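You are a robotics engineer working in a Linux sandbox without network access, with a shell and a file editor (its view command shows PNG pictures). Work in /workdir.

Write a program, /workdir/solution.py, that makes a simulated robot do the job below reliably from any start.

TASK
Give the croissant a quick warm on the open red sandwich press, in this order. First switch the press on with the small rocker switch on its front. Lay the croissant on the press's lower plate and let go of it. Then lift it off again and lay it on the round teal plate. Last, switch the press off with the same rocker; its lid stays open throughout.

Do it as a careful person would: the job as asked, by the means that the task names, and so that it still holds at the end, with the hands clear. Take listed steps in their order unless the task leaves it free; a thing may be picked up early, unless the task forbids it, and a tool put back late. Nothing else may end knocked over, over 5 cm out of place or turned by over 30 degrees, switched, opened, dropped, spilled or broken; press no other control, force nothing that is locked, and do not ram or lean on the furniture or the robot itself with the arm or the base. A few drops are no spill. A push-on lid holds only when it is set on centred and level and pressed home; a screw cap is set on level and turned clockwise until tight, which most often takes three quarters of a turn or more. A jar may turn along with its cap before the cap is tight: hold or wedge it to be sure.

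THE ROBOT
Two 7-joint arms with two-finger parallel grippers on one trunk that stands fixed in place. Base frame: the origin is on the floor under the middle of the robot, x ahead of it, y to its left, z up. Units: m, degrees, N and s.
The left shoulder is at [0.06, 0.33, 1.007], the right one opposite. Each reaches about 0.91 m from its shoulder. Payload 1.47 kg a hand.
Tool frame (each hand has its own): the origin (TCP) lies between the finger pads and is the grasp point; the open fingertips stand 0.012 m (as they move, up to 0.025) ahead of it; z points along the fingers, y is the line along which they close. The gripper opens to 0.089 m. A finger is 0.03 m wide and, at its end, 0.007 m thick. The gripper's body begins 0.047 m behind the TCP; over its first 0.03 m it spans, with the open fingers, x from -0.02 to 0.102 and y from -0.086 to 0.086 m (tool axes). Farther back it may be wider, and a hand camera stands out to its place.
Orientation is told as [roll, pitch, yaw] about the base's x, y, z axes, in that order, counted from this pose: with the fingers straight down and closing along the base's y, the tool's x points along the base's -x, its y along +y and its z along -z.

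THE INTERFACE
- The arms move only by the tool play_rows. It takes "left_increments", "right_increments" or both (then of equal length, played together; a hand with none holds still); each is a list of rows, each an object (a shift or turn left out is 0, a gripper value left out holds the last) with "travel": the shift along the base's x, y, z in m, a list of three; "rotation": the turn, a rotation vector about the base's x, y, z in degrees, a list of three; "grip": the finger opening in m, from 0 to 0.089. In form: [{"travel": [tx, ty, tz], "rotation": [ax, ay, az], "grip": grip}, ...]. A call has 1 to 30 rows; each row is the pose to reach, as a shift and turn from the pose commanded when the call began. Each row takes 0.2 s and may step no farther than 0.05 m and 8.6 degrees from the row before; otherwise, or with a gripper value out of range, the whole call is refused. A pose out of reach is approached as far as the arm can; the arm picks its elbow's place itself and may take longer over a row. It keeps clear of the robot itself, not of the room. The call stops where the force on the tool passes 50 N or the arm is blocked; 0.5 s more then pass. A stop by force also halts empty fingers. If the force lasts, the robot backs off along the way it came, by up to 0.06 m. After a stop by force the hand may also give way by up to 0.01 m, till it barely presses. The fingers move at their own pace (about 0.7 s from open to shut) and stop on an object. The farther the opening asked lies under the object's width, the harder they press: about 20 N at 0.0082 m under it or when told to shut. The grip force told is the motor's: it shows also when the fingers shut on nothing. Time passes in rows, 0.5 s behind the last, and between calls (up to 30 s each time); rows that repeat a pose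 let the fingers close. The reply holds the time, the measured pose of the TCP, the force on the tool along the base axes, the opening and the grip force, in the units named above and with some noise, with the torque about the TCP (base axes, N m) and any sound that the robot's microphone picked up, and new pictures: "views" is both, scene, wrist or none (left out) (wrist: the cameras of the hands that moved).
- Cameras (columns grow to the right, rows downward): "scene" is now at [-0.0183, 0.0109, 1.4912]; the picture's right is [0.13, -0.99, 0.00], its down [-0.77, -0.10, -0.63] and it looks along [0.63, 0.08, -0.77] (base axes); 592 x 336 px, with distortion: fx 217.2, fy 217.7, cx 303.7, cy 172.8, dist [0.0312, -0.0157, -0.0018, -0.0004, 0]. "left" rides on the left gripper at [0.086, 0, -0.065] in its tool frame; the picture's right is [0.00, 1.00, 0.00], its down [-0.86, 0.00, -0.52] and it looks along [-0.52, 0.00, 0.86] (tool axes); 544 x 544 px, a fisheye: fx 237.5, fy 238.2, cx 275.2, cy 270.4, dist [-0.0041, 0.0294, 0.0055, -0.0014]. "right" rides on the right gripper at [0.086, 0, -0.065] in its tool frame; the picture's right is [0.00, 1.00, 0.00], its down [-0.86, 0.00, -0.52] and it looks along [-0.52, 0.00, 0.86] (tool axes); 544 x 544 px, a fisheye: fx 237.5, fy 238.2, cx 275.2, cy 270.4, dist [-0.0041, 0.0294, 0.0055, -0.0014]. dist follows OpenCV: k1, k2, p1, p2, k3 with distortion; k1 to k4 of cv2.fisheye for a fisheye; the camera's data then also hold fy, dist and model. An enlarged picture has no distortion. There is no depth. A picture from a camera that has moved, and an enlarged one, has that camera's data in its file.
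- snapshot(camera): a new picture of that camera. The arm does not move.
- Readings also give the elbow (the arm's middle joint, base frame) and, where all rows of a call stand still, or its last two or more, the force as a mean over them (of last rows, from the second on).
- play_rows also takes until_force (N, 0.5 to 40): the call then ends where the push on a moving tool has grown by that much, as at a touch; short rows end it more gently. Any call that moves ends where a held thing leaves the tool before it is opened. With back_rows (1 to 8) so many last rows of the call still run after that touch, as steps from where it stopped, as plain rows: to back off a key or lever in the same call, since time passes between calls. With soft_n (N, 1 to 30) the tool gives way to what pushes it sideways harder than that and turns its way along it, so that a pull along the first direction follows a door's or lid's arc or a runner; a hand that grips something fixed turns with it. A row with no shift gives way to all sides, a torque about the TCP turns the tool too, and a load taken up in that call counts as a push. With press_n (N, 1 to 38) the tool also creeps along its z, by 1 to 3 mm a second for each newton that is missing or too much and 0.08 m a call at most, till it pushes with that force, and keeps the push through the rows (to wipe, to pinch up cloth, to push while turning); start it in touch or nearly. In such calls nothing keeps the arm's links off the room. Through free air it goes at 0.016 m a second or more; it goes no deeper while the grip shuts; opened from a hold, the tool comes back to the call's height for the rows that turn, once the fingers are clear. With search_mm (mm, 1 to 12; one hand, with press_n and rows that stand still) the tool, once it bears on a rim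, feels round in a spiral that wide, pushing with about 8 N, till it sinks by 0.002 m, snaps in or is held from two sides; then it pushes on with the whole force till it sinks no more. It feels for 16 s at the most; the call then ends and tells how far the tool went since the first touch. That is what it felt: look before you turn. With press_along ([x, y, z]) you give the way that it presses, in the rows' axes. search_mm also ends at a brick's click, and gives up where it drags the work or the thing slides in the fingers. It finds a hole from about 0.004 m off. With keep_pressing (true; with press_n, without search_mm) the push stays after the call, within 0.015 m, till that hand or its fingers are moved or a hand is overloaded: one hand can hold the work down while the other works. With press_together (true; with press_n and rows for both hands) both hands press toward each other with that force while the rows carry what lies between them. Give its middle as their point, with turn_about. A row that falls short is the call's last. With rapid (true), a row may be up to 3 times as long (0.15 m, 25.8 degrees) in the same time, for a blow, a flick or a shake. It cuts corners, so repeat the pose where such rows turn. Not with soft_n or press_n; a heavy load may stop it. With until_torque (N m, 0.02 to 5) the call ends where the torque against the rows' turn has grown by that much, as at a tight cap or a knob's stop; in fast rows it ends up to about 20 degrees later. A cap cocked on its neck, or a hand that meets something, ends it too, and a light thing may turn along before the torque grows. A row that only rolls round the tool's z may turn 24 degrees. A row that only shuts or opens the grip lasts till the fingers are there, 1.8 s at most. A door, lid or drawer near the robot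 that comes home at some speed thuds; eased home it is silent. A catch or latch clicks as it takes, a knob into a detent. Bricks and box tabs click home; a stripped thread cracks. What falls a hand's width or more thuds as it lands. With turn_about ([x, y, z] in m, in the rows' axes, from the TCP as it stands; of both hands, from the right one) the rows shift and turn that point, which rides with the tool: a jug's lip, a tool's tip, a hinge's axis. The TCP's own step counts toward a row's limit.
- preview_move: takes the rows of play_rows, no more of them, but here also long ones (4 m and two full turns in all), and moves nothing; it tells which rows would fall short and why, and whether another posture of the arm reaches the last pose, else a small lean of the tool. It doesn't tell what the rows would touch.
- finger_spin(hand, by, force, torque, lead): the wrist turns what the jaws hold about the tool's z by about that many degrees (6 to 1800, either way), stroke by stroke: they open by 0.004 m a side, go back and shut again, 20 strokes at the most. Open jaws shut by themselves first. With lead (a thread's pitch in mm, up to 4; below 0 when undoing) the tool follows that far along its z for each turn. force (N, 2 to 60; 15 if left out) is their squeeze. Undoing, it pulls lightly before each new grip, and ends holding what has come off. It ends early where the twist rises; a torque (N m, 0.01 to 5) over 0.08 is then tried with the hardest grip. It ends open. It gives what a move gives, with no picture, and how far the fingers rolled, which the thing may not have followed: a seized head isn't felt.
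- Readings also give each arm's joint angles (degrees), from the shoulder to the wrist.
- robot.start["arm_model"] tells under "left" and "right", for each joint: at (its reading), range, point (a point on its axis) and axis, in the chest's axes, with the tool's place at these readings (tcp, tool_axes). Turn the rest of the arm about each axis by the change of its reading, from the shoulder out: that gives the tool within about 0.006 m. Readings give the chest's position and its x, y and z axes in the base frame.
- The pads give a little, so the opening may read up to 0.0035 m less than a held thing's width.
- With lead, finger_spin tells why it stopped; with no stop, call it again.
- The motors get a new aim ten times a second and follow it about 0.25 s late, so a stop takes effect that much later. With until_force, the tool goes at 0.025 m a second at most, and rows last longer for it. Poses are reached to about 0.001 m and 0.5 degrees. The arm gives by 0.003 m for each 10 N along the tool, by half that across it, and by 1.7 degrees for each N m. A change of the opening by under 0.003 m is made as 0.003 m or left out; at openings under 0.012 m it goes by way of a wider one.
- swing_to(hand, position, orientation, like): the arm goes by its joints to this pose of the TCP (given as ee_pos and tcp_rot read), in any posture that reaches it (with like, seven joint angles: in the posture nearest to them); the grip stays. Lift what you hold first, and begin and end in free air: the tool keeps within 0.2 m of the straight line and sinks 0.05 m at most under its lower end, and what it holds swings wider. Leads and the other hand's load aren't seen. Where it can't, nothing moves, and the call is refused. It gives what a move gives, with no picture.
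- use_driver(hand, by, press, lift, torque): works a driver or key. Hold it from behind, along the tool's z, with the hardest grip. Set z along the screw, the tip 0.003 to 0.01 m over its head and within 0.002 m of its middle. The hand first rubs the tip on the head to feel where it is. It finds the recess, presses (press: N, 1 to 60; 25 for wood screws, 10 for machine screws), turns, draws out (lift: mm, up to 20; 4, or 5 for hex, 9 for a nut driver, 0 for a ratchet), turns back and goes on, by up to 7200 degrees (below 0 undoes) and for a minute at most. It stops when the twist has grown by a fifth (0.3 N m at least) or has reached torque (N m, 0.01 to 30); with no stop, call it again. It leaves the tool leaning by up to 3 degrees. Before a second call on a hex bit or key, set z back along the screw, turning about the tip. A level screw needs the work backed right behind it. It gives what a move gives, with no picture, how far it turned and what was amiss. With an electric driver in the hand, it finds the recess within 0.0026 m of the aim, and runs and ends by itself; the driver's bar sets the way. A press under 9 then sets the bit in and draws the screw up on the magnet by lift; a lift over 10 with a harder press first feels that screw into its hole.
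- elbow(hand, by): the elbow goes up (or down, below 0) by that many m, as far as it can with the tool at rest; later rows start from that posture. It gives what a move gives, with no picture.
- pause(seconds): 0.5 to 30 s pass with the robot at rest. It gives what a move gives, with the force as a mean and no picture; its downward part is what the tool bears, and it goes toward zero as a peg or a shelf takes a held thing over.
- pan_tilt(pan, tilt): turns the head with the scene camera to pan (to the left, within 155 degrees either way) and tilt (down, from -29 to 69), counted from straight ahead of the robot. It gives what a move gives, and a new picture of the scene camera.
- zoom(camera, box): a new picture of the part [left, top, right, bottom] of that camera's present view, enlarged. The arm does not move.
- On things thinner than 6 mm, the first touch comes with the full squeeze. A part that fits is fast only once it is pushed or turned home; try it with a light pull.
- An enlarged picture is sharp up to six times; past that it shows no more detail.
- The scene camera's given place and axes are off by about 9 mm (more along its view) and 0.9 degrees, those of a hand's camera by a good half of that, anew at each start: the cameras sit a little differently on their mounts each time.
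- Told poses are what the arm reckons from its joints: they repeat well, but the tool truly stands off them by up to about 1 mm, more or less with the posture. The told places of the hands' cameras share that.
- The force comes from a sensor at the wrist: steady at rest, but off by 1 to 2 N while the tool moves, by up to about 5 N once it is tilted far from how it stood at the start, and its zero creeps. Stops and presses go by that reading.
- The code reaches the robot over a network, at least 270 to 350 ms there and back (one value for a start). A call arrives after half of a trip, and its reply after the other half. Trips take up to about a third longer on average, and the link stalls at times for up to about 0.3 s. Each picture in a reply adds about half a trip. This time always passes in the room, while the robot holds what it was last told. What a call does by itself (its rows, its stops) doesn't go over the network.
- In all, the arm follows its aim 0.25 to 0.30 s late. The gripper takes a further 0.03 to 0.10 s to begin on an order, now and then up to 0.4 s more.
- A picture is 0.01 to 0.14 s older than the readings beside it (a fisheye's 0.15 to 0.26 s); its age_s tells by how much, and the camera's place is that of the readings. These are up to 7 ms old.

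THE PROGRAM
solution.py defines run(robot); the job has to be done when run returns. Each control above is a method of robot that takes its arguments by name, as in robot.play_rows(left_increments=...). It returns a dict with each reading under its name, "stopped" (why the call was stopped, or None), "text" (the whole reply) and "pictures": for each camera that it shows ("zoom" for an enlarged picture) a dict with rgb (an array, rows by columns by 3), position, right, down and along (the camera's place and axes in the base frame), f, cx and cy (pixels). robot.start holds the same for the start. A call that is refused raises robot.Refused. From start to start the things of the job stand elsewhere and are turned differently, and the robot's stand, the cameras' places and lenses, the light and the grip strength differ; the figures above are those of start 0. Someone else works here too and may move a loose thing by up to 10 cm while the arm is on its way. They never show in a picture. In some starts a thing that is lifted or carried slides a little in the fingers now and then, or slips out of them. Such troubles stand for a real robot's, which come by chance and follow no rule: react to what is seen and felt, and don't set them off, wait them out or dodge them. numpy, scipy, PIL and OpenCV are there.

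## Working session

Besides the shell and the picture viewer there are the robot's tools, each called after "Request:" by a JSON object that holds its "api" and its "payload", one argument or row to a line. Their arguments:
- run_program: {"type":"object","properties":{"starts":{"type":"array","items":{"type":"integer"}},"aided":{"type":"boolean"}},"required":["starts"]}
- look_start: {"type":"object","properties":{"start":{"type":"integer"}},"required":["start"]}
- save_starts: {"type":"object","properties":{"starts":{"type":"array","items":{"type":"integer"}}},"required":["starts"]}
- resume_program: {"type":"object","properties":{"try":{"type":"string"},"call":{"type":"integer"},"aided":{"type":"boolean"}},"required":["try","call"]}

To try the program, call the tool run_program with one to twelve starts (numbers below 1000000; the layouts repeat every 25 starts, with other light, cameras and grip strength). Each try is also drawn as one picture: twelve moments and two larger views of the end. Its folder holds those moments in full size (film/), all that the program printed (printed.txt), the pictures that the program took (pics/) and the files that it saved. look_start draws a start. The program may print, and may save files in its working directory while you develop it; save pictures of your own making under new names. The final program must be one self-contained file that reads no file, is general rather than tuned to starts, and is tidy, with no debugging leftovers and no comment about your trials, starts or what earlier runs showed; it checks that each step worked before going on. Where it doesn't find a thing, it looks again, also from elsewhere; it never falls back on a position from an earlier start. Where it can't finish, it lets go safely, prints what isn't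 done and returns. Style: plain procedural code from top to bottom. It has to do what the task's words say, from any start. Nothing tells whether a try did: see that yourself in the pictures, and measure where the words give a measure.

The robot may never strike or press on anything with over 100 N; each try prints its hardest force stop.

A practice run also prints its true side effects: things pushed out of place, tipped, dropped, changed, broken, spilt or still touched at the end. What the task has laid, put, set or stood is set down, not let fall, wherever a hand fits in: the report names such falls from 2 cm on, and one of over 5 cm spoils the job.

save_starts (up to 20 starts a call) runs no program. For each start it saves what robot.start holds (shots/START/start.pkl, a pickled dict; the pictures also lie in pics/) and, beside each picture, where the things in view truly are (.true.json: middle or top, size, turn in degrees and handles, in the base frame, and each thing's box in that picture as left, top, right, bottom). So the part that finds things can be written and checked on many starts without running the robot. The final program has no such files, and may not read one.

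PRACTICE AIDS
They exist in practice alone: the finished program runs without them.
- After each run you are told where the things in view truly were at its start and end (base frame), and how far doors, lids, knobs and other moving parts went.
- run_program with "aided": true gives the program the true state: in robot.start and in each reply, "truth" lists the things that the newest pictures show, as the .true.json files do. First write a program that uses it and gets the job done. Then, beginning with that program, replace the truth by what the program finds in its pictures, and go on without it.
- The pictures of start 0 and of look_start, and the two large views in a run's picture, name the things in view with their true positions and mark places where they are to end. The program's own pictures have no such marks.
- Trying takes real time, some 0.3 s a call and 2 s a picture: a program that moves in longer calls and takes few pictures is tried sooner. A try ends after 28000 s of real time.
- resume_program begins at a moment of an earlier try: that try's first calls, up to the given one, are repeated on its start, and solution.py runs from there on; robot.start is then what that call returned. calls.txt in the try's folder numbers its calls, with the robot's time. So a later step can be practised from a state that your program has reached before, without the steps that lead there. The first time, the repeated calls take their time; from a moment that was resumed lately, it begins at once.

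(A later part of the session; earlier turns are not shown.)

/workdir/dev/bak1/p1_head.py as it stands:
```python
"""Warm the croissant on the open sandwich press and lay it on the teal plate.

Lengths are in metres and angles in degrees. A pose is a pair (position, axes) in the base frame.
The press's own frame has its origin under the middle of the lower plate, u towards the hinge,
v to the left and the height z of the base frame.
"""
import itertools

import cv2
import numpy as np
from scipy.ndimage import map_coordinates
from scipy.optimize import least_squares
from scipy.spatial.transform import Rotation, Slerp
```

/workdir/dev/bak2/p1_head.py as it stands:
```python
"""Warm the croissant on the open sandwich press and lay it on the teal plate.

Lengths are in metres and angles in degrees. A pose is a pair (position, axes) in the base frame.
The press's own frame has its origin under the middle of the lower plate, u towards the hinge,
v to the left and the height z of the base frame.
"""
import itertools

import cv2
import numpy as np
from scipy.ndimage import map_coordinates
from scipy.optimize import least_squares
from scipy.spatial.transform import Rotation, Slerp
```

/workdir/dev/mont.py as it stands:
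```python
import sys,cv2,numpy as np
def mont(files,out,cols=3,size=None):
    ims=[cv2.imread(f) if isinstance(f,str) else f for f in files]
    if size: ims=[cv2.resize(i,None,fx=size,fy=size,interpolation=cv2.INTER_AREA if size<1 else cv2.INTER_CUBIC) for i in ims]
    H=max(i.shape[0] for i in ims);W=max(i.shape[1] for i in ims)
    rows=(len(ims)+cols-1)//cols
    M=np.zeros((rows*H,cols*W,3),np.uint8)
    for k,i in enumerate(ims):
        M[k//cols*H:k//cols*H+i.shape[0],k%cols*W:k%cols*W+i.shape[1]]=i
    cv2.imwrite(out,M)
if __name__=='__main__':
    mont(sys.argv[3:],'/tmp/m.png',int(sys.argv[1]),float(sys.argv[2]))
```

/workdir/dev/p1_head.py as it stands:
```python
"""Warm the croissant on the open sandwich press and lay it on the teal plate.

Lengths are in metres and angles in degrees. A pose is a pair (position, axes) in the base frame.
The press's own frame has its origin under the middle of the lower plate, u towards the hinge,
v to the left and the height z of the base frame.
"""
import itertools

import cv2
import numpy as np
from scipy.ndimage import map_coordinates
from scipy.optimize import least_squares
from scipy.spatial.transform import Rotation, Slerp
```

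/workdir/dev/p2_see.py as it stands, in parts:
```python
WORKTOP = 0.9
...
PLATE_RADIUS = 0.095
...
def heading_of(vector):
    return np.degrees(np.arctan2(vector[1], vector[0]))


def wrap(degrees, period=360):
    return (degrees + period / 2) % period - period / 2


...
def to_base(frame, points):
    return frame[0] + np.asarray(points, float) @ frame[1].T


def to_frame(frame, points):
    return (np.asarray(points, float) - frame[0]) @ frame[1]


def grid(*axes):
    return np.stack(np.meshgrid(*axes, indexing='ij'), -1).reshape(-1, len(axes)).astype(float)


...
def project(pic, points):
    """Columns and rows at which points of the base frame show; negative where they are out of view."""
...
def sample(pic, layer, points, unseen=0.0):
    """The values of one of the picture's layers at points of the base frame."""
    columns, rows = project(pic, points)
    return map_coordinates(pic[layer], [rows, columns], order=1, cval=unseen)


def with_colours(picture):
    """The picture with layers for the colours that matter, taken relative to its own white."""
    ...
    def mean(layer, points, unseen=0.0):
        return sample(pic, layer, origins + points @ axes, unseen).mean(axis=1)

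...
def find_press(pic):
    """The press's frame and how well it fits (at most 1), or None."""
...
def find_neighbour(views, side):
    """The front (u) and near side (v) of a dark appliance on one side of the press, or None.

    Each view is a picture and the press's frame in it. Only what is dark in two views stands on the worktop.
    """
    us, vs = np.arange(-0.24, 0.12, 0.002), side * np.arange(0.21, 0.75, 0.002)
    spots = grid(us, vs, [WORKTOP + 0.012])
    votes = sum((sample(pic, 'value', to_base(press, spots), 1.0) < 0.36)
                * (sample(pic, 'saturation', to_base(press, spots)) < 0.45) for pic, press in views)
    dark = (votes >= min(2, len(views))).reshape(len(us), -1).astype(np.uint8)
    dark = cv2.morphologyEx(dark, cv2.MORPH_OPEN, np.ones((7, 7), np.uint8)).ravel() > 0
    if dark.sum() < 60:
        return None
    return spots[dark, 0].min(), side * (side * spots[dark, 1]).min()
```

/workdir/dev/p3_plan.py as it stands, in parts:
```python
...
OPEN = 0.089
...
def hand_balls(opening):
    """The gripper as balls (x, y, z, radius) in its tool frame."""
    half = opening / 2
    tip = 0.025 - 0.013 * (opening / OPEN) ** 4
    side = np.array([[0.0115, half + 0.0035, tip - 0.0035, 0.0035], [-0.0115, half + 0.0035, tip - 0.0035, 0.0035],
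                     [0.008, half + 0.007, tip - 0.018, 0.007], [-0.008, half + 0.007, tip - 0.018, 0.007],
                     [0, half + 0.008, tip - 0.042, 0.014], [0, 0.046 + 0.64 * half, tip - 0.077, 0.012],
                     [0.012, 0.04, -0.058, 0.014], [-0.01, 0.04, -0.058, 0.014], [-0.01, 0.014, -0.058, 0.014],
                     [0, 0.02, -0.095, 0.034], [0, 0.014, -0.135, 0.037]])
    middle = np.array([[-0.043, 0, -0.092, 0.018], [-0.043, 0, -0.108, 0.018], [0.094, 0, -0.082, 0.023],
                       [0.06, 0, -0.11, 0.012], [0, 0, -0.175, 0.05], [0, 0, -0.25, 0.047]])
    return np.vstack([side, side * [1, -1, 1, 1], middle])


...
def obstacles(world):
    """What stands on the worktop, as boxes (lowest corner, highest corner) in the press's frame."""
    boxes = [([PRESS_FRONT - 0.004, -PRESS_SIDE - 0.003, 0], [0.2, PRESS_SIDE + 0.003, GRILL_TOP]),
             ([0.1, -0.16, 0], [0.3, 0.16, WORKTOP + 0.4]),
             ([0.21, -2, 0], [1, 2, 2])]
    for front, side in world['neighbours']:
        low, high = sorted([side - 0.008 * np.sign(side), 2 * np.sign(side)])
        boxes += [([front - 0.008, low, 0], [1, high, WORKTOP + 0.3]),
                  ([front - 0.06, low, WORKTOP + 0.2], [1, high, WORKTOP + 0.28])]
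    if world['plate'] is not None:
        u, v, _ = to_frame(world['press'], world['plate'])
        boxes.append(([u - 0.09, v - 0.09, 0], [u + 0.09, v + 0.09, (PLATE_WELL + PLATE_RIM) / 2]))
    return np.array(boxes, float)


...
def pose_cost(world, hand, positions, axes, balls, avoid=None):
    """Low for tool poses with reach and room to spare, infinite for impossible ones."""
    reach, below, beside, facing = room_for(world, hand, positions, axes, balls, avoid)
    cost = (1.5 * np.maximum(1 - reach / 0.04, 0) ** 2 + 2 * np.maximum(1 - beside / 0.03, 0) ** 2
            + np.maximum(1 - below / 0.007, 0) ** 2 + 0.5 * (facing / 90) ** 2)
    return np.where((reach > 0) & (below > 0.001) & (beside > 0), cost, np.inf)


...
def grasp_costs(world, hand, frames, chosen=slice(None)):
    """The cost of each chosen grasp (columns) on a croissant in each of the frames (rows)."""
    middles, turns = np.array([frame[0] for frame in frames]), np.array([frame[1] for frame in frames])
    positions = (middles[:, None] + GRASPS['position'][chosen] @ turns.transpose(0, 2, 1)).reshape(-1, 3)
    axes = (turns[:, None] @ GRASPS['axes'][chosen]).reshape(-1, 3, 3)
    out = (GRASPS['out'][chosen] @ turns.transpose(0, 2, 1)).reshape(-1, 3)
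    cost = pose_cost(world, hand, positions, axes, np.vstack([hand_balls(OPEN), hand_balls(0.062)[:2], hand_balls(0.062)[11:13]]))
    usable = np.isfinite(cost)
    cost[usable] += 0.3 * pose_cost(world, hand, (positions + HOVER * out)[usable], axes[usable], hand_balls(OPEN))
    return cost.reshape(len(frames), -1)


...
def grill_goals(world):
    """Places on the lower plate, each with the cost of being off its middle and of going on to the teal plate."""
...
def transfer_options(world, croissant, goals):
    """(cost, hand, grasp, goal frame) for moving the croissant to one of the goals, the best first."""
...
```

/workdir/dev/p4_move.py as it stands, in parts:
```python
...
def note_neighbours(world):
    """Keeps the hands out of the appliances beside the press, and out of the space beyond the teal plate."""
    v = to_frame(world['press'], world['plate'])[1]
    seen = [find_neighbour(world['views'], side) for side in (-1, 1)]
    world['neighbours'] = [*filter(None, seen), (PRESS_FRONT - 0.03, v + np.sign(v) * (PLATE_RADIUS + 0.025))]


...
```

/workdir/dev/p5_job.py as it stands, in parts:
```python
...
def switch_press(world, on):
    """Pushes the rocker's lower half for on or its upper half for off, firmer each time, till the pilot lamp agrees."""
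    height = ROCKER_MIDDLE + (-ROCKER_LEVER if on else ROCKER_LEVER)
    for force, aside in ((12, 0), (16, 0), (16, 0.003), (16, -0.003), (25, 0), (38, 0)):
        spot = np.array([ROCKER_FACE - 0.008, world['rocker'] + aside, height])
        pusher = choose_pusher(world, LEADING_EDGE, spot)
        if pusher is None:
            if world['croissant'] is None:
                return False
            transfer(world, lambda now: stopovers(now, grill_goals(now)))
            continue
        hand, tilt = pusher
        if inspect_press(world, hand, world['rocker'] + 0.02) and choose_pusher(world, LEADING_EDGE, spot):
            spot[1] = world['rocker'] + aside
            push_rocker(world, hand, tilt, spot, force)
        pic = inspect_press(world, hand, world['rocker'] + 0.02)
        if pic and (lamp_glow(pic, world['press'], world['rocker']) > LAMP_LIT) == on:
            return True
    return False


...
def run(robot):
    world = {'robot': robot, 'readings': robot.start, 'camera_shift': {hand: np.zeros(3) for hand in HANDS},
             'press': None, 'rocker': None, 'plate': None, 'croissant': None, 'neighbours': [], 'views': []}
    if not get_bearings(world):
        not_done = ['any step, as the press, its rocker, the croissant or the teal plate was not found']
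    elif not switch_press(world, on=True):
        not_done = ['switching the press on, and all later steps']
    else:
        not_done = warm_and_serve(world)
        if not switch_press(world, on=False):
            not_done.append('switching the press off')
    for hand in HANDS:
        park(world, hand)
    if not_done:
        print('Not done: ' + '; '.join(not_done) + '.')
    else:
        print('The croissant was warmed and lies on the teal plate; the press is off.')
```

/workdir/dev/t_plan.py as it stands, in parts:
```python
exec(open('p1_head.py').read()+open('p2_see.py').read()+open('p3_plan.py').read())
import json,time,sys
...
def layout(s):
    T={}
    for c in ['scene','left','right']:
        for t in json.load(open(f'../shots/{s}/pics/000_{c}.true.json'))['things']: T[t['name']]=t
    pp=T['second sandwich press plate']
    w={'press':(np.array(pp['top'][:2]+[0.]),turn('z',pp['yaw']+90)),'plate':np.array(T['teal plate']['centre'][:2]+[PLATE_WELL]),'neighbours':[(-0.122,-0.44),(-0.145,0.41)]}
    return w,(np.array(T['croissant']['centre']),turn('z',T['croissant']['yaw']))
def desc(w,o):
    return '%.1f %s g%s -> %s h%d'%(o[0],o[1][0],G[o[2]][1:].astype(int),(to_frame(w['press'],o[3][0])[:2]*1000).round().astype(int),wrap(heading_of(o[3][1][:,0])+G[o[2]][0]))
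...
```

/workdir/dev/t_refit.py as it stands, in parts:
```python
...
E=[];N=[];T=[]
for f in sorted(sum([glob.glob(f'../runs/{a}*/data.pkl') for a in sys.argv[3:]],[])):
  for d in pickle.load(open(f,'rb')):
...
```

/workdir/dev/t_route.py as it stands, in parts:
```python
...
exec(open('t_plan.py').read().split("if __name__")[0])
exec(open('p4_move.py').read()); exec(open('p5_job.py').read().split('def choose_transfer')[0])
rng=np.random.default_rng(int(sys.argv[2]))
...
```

View /tmp/m.png

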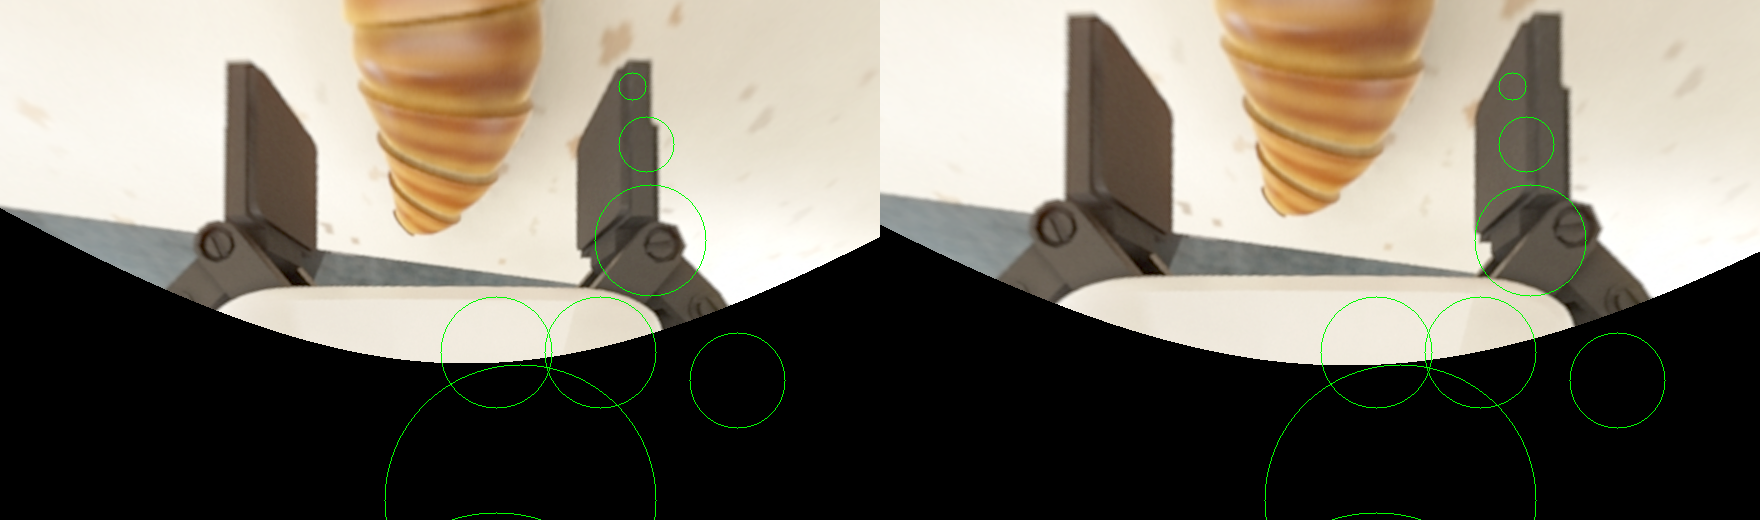

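```bash
cd /workdir/dev; python3 - <<'E'
import json,glob,collections
seen={}
for f in glob.glob('../shots/*/pics/000_*.true.json'):
    for t in json.load(open(f))['things']:
        if 'oven' in t['name'] or t['name']=='toaster': seen.setdefault(t['name'],[]).append((f.split('/')[2],{k:v for k,v in t.items() if k not in('box','name')}))
for k,v in seen.items(): print(k,len(v),v[0])
E
grep -h find_neighbour ../runs/01[89]*/log.txt | awk 'NR%4==3{printf "%s ", $2} NR%4==0{printf "%s | ", $2}'; python3 - <<'E'
exec(open('/workdir/dev/p1_head.py').read()+open('/workdir/dev/p2_see.py').read())
import pickle
D={d['n']:d for d in pickle.load(open('/workdir/runs/024_start206/data.pkl','rb'))}
ims=[]
for n in (14,33,35):
    d=D[n]; pic=with_colours(d['pic']); pic['position']=pic['position']+d['pose'][1]@D[35]['world']['camera_shift'][d['cam']]
    row=[]
    for z in (0.912,):
        xs=np.arange(0.80,0.62,-0.0003); ys=np.arange(-0.42,-0.58,-0.0003)
        c,r=project(pic,grid(xs,ys,[z]))
        im=cv2.remap(pic['rgb'][:,:,::-1].copy(),c.reshape(len(xs),-1).astype(np.float32),r.reshape(len(xs),-1).astype(np.float32),cv2.INTER_CUBIC)
        for y in np.arange(-0.46,-0.53,-0.01): cv2.line(im,(int((-0.42-y)/0.0003),0),(int((-0.42-y)/0.0003),600),(0,0,255) if abs(y+0.5)<1e-6 else (0,255,0),1)
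        for x in np.arange(0.68,0.725,0.01): cv2.line(im,(0,int((0.8-x)/0.0003)),(600,int((0.8-x)/0.0003)),(0,0,255) if abs(x-0.7)<1e-6 else (0,255,0),1)
        ims.append(im)
cv2.imwrite('/tmp/m.png',np.hstack(ims))
E
```

```text
toaster 3 ('5', {'centre': [0.291, 0.857, 0.995], 'size': [0.17, 0.27, 0.19], 'yaw': -45.0, 'tilt': 0, 'foot_top_z': [0.9, 1.09]})
mini oven door 9 ('0', {'centre': [0.697, -0.611, 1.043], 'handles': [[0.653, -0.607, 1.138]], 'moves': 'turns', 'axis': [0.0, -1.0, 0.0], 'pivot': [0.697, -0.65, 0.922], 'now': -0.0, 'shut_open': [0.0, 88.0]})
mini oven temperature dial 9 ('0', {'centre': [0.683, -0.831, 1.092], 'handles': [[0.685, -0.831, 1.092]], 'moves': 'turns', 'axis': [1.0, 0.0, 0.0], 'pivot': [0.693, -0.831, 1.092], 'now': -0.0, 'shut_open': [0.0, 270.0]})
mini oven timer dial 6 ('0', {'centre': [0.683, -0.831, 0.994], 'handles': [[0.685, -0.831, 0.994]], 'moves': 'turns', 'axis': [1.0, 0.0, 0.0], 'pivot': [0.693, -0.831, 0.994], 'now': 0.0, 'shut_open': [0.0, 270.0]})
(-0.116,-0.448) None | (-0.116,-0.44) None | (-0.12,-0.446) None | (-0.116,-0.45) (-0.092,0.402) | (-0.114,-0.446) (-0.108,0.402) | (-0.116,-0.458) None | (-0.116,-0.45) (-0.12,0.404) | (-0.114,-0.422) None | (-0.116,-0.45) None | (-0.114,-0.448) None | (-0.114,-0.448) None | (-0.114,-0.464) None | (-0.114,-0.444) None | (-0.116,-0.45) None | (-0.114,-0.448) None | (-0.112,-0.448) None | (-0.114,-0.436) None | (-0.116,-0.436) None | (-0.118,-0.45) None | (-0.118,-0.44) None | (-0.114,-0.442) None | (-0.112,-0.448) None | 
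```

View /tmp/m.png

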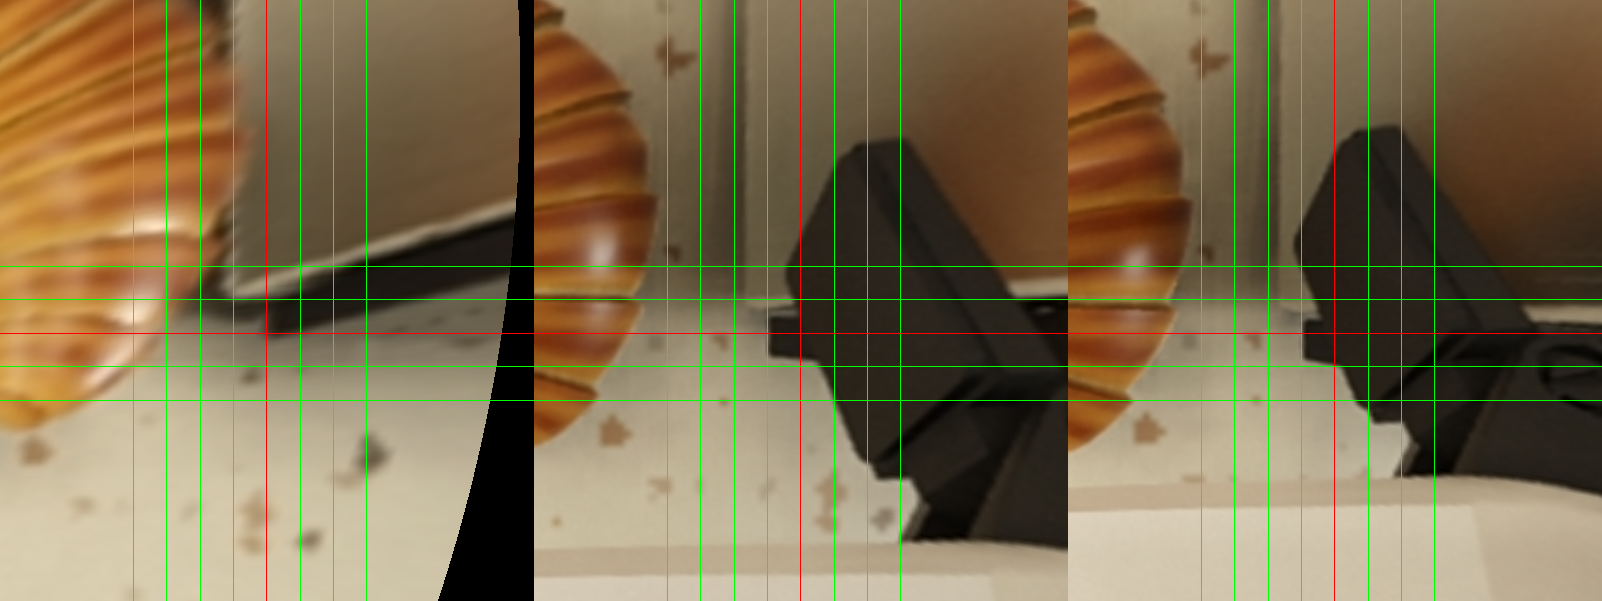

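```bash
cd /workdir/dev; cat > t_nb.py <<'E'
exec(open('p1_head.py').read()+open('p2_see.py').read())
import pickle,glob,sys
from mont import mont
ims=[]
for f in sorted(sum([glob.glob(f'../runs/{a}*/data.pkl') for a in sys.argv[1:]],[])):
    D=pickle.load(open(f,'rb')); sh=D[-1]['world']['camera_shift']; row=[]; views=[]
    for d in D:
        if 'get_bearings' not in d['stack']: break
        pic=with_colours(d['pic'])
        if 'inspect_press' in d['stack']: pic['position']=pic['position']+d['pose'][1]@sh[d['cam']]
        p=find_press(pic)
        if not p: continue
        views.append((pic,p['frame']))
        r=find_neighbour([views[-1]],-1); row.append(d['cam'][0]+('i' if 'inspect_press' in d['stack'] else '')+(str((np.array(r)*1000).round().astype(int)) if r else '-'))
        if 'inspect_press' in d['stack'] and d['cam']=='right':
            us,vs=np.arange(0.0,-0.2,-0.001),np.arange(-0.3,-0.56,-0.001)
            c,r=project(pic,to_base(p['frame'],grid(us,vs,[0.912])))
            im=cv2.remap(pic['rgb'][:,:,::-1].copy(),c.reshape(len(us),-1).astype(np.float32),r.reshape(len(us),-1).astype(np.float32),cv2.INTER_CUBIC)
            im[:,132]=(0,255,0); im[124]=(0,255,0); cv2.putText(im,f.split('/')[2][4:],(2,190),0,0.5,(0,0,255)); ims.append(im)
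    print(f.split('/')[2],np.round(find_neighbour(views,-1),3),*row)
mont(ims,'/tmp/m.png',6)
E
python3 t_nb.py 018 019 024
```

```text
018_start10 [-0.116 -0.448] l- r[-116 -438] s[-122 -446] li- ri[-114 -462]
018_start11 [-0.116 -0.44 ] l- r[-118 -440] s[-114 -438] li- ri[-112 -466]
018_start12 [-0.12  -0.446] l- r[-120 -440] s[-122 -448] li- ri[-110 -462]
018_start14 [-0.116 -0.45 ] l[ -42 -424] r[-116 -436] s[-124 -450] li- ri[-116 -458]
018_start16 [-0.114 -0.446] l[-100 -412] r[-116 -438] s[-112 -446] li- ri[-110 -470]
018_start2 [-0.116 -0.458] l- r[-120 -446] s[-104 -458] li- ri[-116 -468]
018_start3 [-0.116 -0.45 ] l[  18 -440] r[-114 -428] s[-120 -450] li- ri[-116 -456]
018_start4 [-0.116 -0.424] l[ -48 -418] r[-120 -442] s[-110 -446] li- ri[-112 -424]
018_start6 [-0.116 -0.45 ] l[   6 -418] r[-118 -438] s[-116 -452] li- ri[-116 -460]
018_start7 [-0.114 -0.448] l- r[-116 -438] s[-106 -448] li- ri[-114 -458]
018_start8 [-0.114 -0.448] l- r[-116 -436] s[-114 -448] li- ri[-118 -452]
018_start9 [-0.114 -0.464] l[ -48 -420] r[-120 -466] s[-112 -448] li- ri[-116 -420]
019_start13 [-0.114 -0.444] l- r[-118 -436] s[-114 -444] li- ri[-240 -210]
019_start15 [-0.116 -0.45 ] l- r[-118 -444] s[-116 -450] li- ri[-240 -210]
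019_start17 [-0.114 -0.448] l- r[-116 -444] s[-122 -436] li- ri[-114 -458]
019_start18 [-0.112 -0.448] l- r[-114 -426] s[-112 -448] li- ri[-114 -466]
019_start19 [-0.114 -0.436] l- r[-114 -432] s[-124 -436] li- ri[-114 -472]
019_start20 [-0.116 -0.436] l[ -98 -452] r[-120 -436] s[-116 -432] li- ri[-118 -450]
019_start21 [-0.118 -0.45 ] l- r[-118 -434] s[-124 -452] li- ri[-112 -464]
019_start22 [-0.118 -0.44 ] l- r[-120 -436] s[-118 -442] li- ri[-112 -462]
019_start23 [-0.114 -0.442] l- r[-114 -430] s[-120 -442] li- ri[-118 -460]
019_start24 [-0.112 -0.448] l- r[-114 -440] s[-120 -448] li- ri[-108 -482]
024_start202 [-0.116 -0.464] l- r[-116 -438] s[-118 -470] li- ri[-110 -474]
024_start203 [-0.114 -0.45 ] l- r[-112 -444] s[-122 -452] li- ri[-112 -466]
024_start205 [-0.112 -0.478] l[-114 -490] s[-112 -448] li- ri[-110 -424]
024_start206 [-0.116 -0.452] l[  18 -428] r[-118 -442] s[-114 -452] li- ri[-118 -462]
```

View /tmp/m.png

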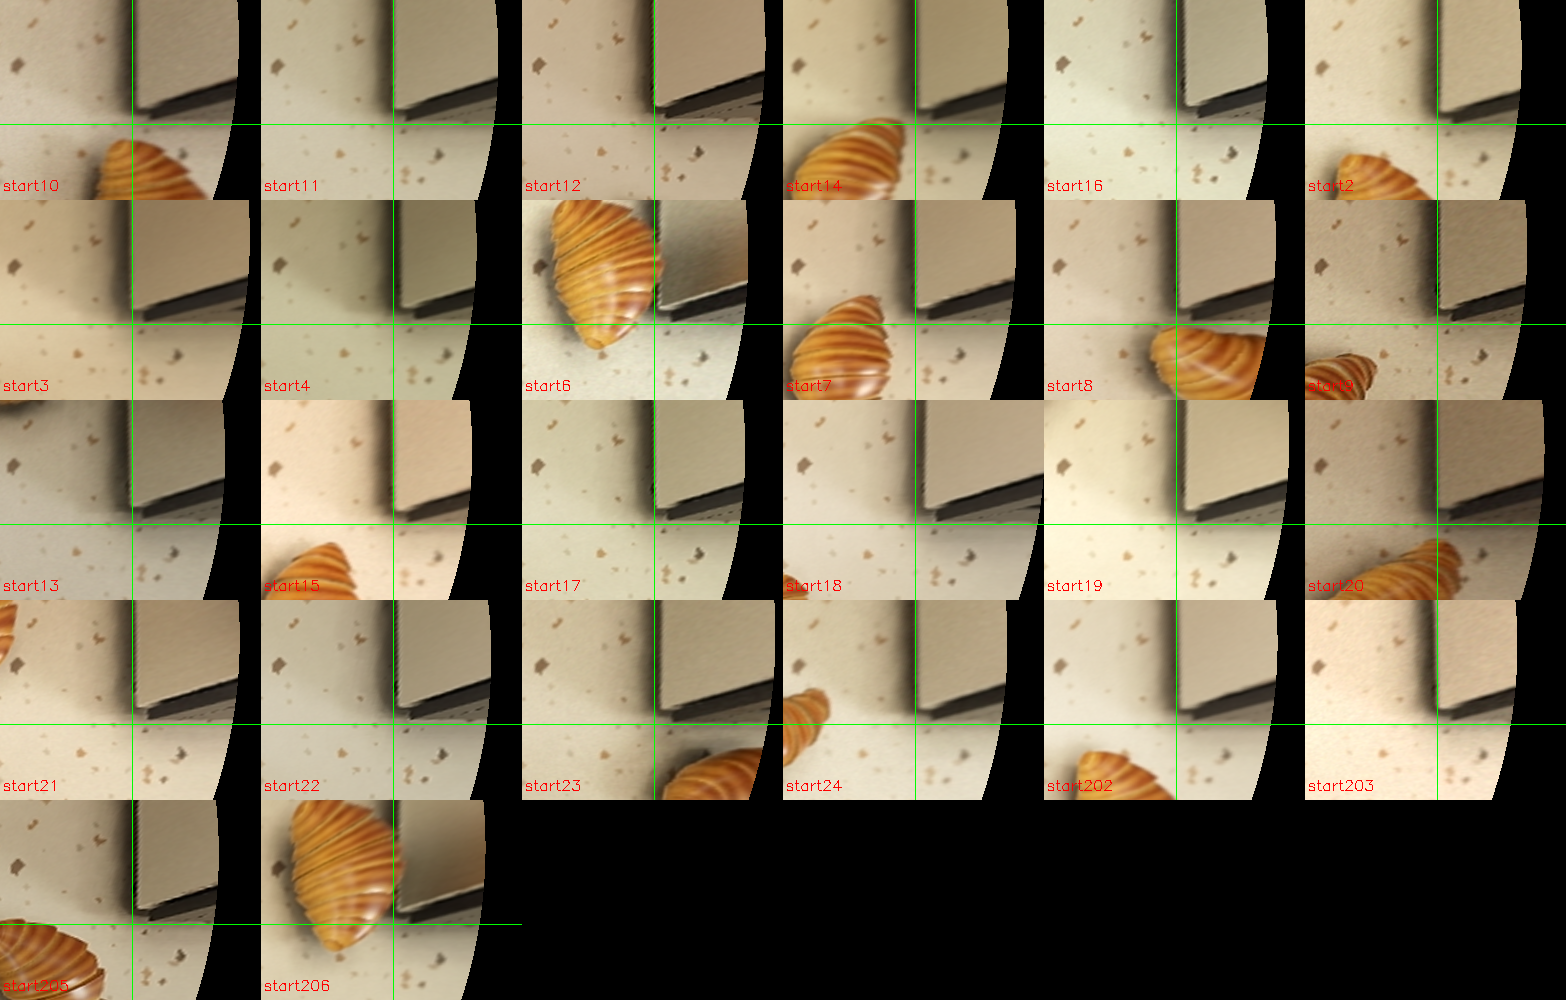

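```bash
cd /workdir/dev; python3 - <<'E'
def rep(a,b):
    global s
    assert s.count(a)==1,a
    s=s.replace(a,b)
s=open('p2_see.py').read()
rep('''    Each view is a picture and the press's frame in it. Only what is dark in two views stands on the worktop.
''','''    Each view is a picture and the press's frame in it. Only what is dark in two views stands on the worktop.
    Its side is taken from the nearest view, at the line of shadow along its foot.
''')
rep('''    return spots[dark, 0].min(), side * (side * spots[dark, 1]).min()
''','''    front, rough = spots[dark, 0].min(), side * (side * spots[dark, 1]).min()
    pic, press = min(views, key=lambda view: np.linalg.norm(to_base(view[1], [front, rough, WORKTOP]) - view[0]['position']))
    vs = rough + side * np.arange(-0.06, 0.02, 0.001)
    foot = to_base(press, grid(front + np.arange(0.01, 0.2, 0.004), vs, [WORKTOP + 0.012]))
    return front, vs[sample(pic, 'value', foot, 1.0).reshape(-1, len(vs)).mean(axis=0).argmin()]
''')
open('p2_see.py','w').write(s)
E
cat > t_nb.py <<'E'
exec(open('p1_head.py').read()+open('p2_see.py').read())
import pickle,glob,sys
for f in sorted(sum([glob.glob(f'../runs/{a}*/data.pkl') for a in sys.argv[1:]],[])):
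    D=pickle.load(open(f,'rb')); sh=D[-1]['world']['camera_shift']; row=[]; views=[]; far=[]
    for d in D:
        if 'get_bearings' not in d['stack']: break
        pic=with_colours(d['pic'])
        if 'inspect_press' in d['stack']: pic['position']=pic['position']+d['pose'][1]@sh[d['cam']]
        p=find_press(pic)
        if not p: continue
        views.append((pic,p['frame']))
        if 'inspect_press' not in d['stack']: far.append(views[-1])
    R=lambda r:r and (np.array(r)*1000).round().astype(int)
    print(f.split('/')[2],R(find_neighbour(far,-1)),R(find_neighbour(views,-1)),R(find_neighbour(far,1)),R(find_neighbour(views,1)))
E
python3 t_nb.py 018 019 023 024
```

```text
018_start10 [-116 -467] [-116 -430] None None
018_start11 [-114 -459] [-116 -427] None None
018_start12 [-120 -467] [-120 -426] None None
018_start14 [-116 -469] [-116 -427] None [-92 412]
018_start16 [-112 -465] [-114 -434] None [-108  408]
018_start2 [-104 -477] [-116 -430] None None
018_start3 [-114 -467] [-116 -424] None [-120  414]
018_start4 [-110 -465] [-116 -433] None None
018_start6 [-116 -471] [-116 -433] None None
018_start7 [-106 -467] [-114 -425] None None
018_start8 [-114 -467] [-114 -428] None None
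018_start9 [-112 -485] [-114 -429] None None
019_start13 [-114 -463] [-114 -422] None None
019_start15 [-116 -469] [-116 -426] None None
019_start17 [-110 -467] [-114 -426] None None
019_start18 [-112 -458] [-112 -436] None None
019_start19 [-114 -455] [-114 -436] None None
019_start20 [-116 -453] [-116 -425] None None
019_start21 [-118 -471] [-118 -429] None None
019_start22 [-118 -459] [-118 -431] None None
019_start23 [-114 -461] [-114 -433] None None
019_start24 [-112 -467] [-112 -427] None None
023_start201 [-114 -455] [-114 -431] None [-108  410]
023_start202 [-114 -477] [-114 -428] None None
023_start203 [-112 -471] [-114 -420] None None
023_start204 [-116 -469] [-116 -432] None None
023_start205 [-108 -535] [-114 -432] [-114  424] [-120  411]
023_start206 [-114 -471] [-118 -433] None None
024_start202 [-116 -477] [-116 -428] None None
024_start203 [-112 -471] [-114 -423] None None
024_start205 [-112 -438] [-112 -432] [-114  423] [-136  411]
024_start206 [-114 -471] [-116 -433] None None
```

```bash
cd /workdir/dev; python3 - <<'E'
def rep(a,b):
    global s
    assert s.count(a)==1,a
    s=s.replace(a,b)
s=open('p2_see.py').read()
rep("np.arange(-0.06, 0.02, 0.001)","np.arange(-0.06, 0.008, 0.001)")
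open('p2_see.py','w').write(s)
s=open('p3_plan.py').read()
rep("sorted([side - 0.008 * np.sign(side), 2 * np.sign(side)])","sorted([side - 0.002 * np.sign(side), 2 * np.sign(side)])")
rep('''                     [0, half + 0.008, tip - 0.042, 0.014], [0, 0.046 + 0.64 * half, tip - 0.077, 0.012],
''','''                     [0, half + 0.008, tip - 0.042, 0.014], [0, 0.027 + 0.82 * half, tip - 0.06, 0.014],
                     [0, 0.046 + 0.64 * half, tip - 0.077, 0.012],
''')
rep('''    cost = pose_cost(world, hand, positions, axes, np.vstack([hand_balls(OPEN), hand_balls(0.062)[:2], hand_balls(0.062)[11:13]]))
''','''    closed = hand_balls(0.062)
    cost = pose_cost(world, hand, positions, axes, np.vstack([hand_balls(OPEN), closed[closed[:, 2] > 0.012]]))
''')
open('p3_plan.py','w').write(s)
s=open('p4_move.py').read()
rep("(PLATE_RADIUS + 0.025))]","(PLATE_RADIUS + 0.02))]")
open('p4_move.py','w').write(s)
E
python3 - <<'E'
exec(open('t_plan.py').read().split("if __name__")[0])
print(hand_balls(0.062)[hand_balls(0.062)[:,2]>0.012])
for s in range(25):
    w,c=layout(s); p=to_frame(w['press'],c[0])
    if p[1]>-0.33: continue
    row=[]
    for side in (-0.436,-0.43,-0.425,-0.42,-0.415):
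        w['neighbours']=[(-0.114,side),(-0.145,0.405)]
        o=transfer_options(w,c,grill_goals(w)); row.append(desc(w,o[0]).split('->')[0]+f'n{len(o)}' if o else 'NONE')
    print(s,(p[:2]*1000).round(),round(wrap(heading_of(c[1][:,0])-heading_of(w['press'][1][:,0]),180)),*row,sep=' | ')
E
```

```text
[[ 0.0115      0.0345      0.01843839  0.0035    ]
 [-0.0115      0.0345      0.01843839  0.0035    ]
 [ 0.0115     -0.0345      0.01843839  0.0035    ]
 [-0.0115     -0.0345      0.01843839  0.0035    ]]
1 | [ -24. -368.] | 19 | 3.8 r g[ 15 -20   0] n18 | 4.2 r g[ 15 -27   0] n12 | 4.7 r g[ 15 -27   0] n7 | 5.3 r g[ 15 -27   0] n7 | 6.2 r g[  0 -27  10] n4
2 | [-224. -364.] | 10 | 0.7 r g[42  0  0] n65 | 0.7 r g[42  0  0] n65 | 0.7 r g[42  0  0] n65 | 0.7 r g[42  0  0] n65 | 0.7 r g[42  0  0] n66
6 | [ -80. -364.] | 15 | 3.4 r g[  0 -27   0] n38 | 3.6 r g[  0 -27   0] n28 | 3.9 r g[  0 -27   0] n22 | 4.3 r g[  0 -27   0] n15 | 4.8 r g[  0 -27   0] n10
7 | [-175. -340.] | -5 | 0.6 r g[42  0  0] n65 | 0.6 r g[42  0  0] n67 | 0.6 r g[42  0  0] n67 | 0.6 r g[42  0  0] n68 | 0.6 r g[42  0  0] n69
8 | [-178. -464.] | 76 | 3.1 r g[ 49 -10 -10] n60 | 3.1 r g[ 49 -10 -10] n56 | 3.1 r g[ 49 -10 -10] n56 | 3.1 r g[ 49 -10 -10] n56 | 3.1 r g[ 49 -10 -10] n56
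10 | [-218. -424.] | 1 | 0.8 r g[42  0  0] n75 | 0.8 r g[42  0  0] n77 | 0.8 r g[42  0  0] n77 | 0.8 r g[42  0  0] n77 | 0.8 r g[42  0  0] n79
12 | [-269. -453.] | 64 | 1.1 r g[42  0  0] n58 | 1.1 r g[42  0  0] n57 | 1.1 r g[42  0  0] n57 | 1.1 r g[42  0  0] n57 | 1.1 r g[42  0  0] n57
14 | [-186. -343.] | -25 | 0.6 r g[42  0  0] n64 | 0.6 r g[42  0  0] n67 | 0.6 r g[42  0  0] n67 | 0.6 r g[42  0  0] n68 | 0.6 r g[42  0  0] n70
15 | [-220. -334.] | 2 | 0.5 r g[42  0  0] n80 | 0.5 r g[42  0  0] n80 | 0.5 r g[42  0  0] n81 | 0.5 r g[42  0  0] n81 | 0.5 r g[42  0  0] n81
20 | [-205. -371.] | -59 | 0.8 r g[42  0  0] n91 | 0.8 r g[42  0  0] n93 | 0.8 r g[42  0  0] n93 | 0.8 r g[42  0  0] n93 | 0.8 r g[42  0  0] n93
23 | [-187. -500.] | -90 | 3.6 r g[ 0 27  0] n74 | 3.6 r g[ 0 27  0] n73 | 3.6 r g[ 0 27  0] n73 | 3.6 r g[ 0 27  0] n73 | 3.6 r g[ 0 27  0] n73
```

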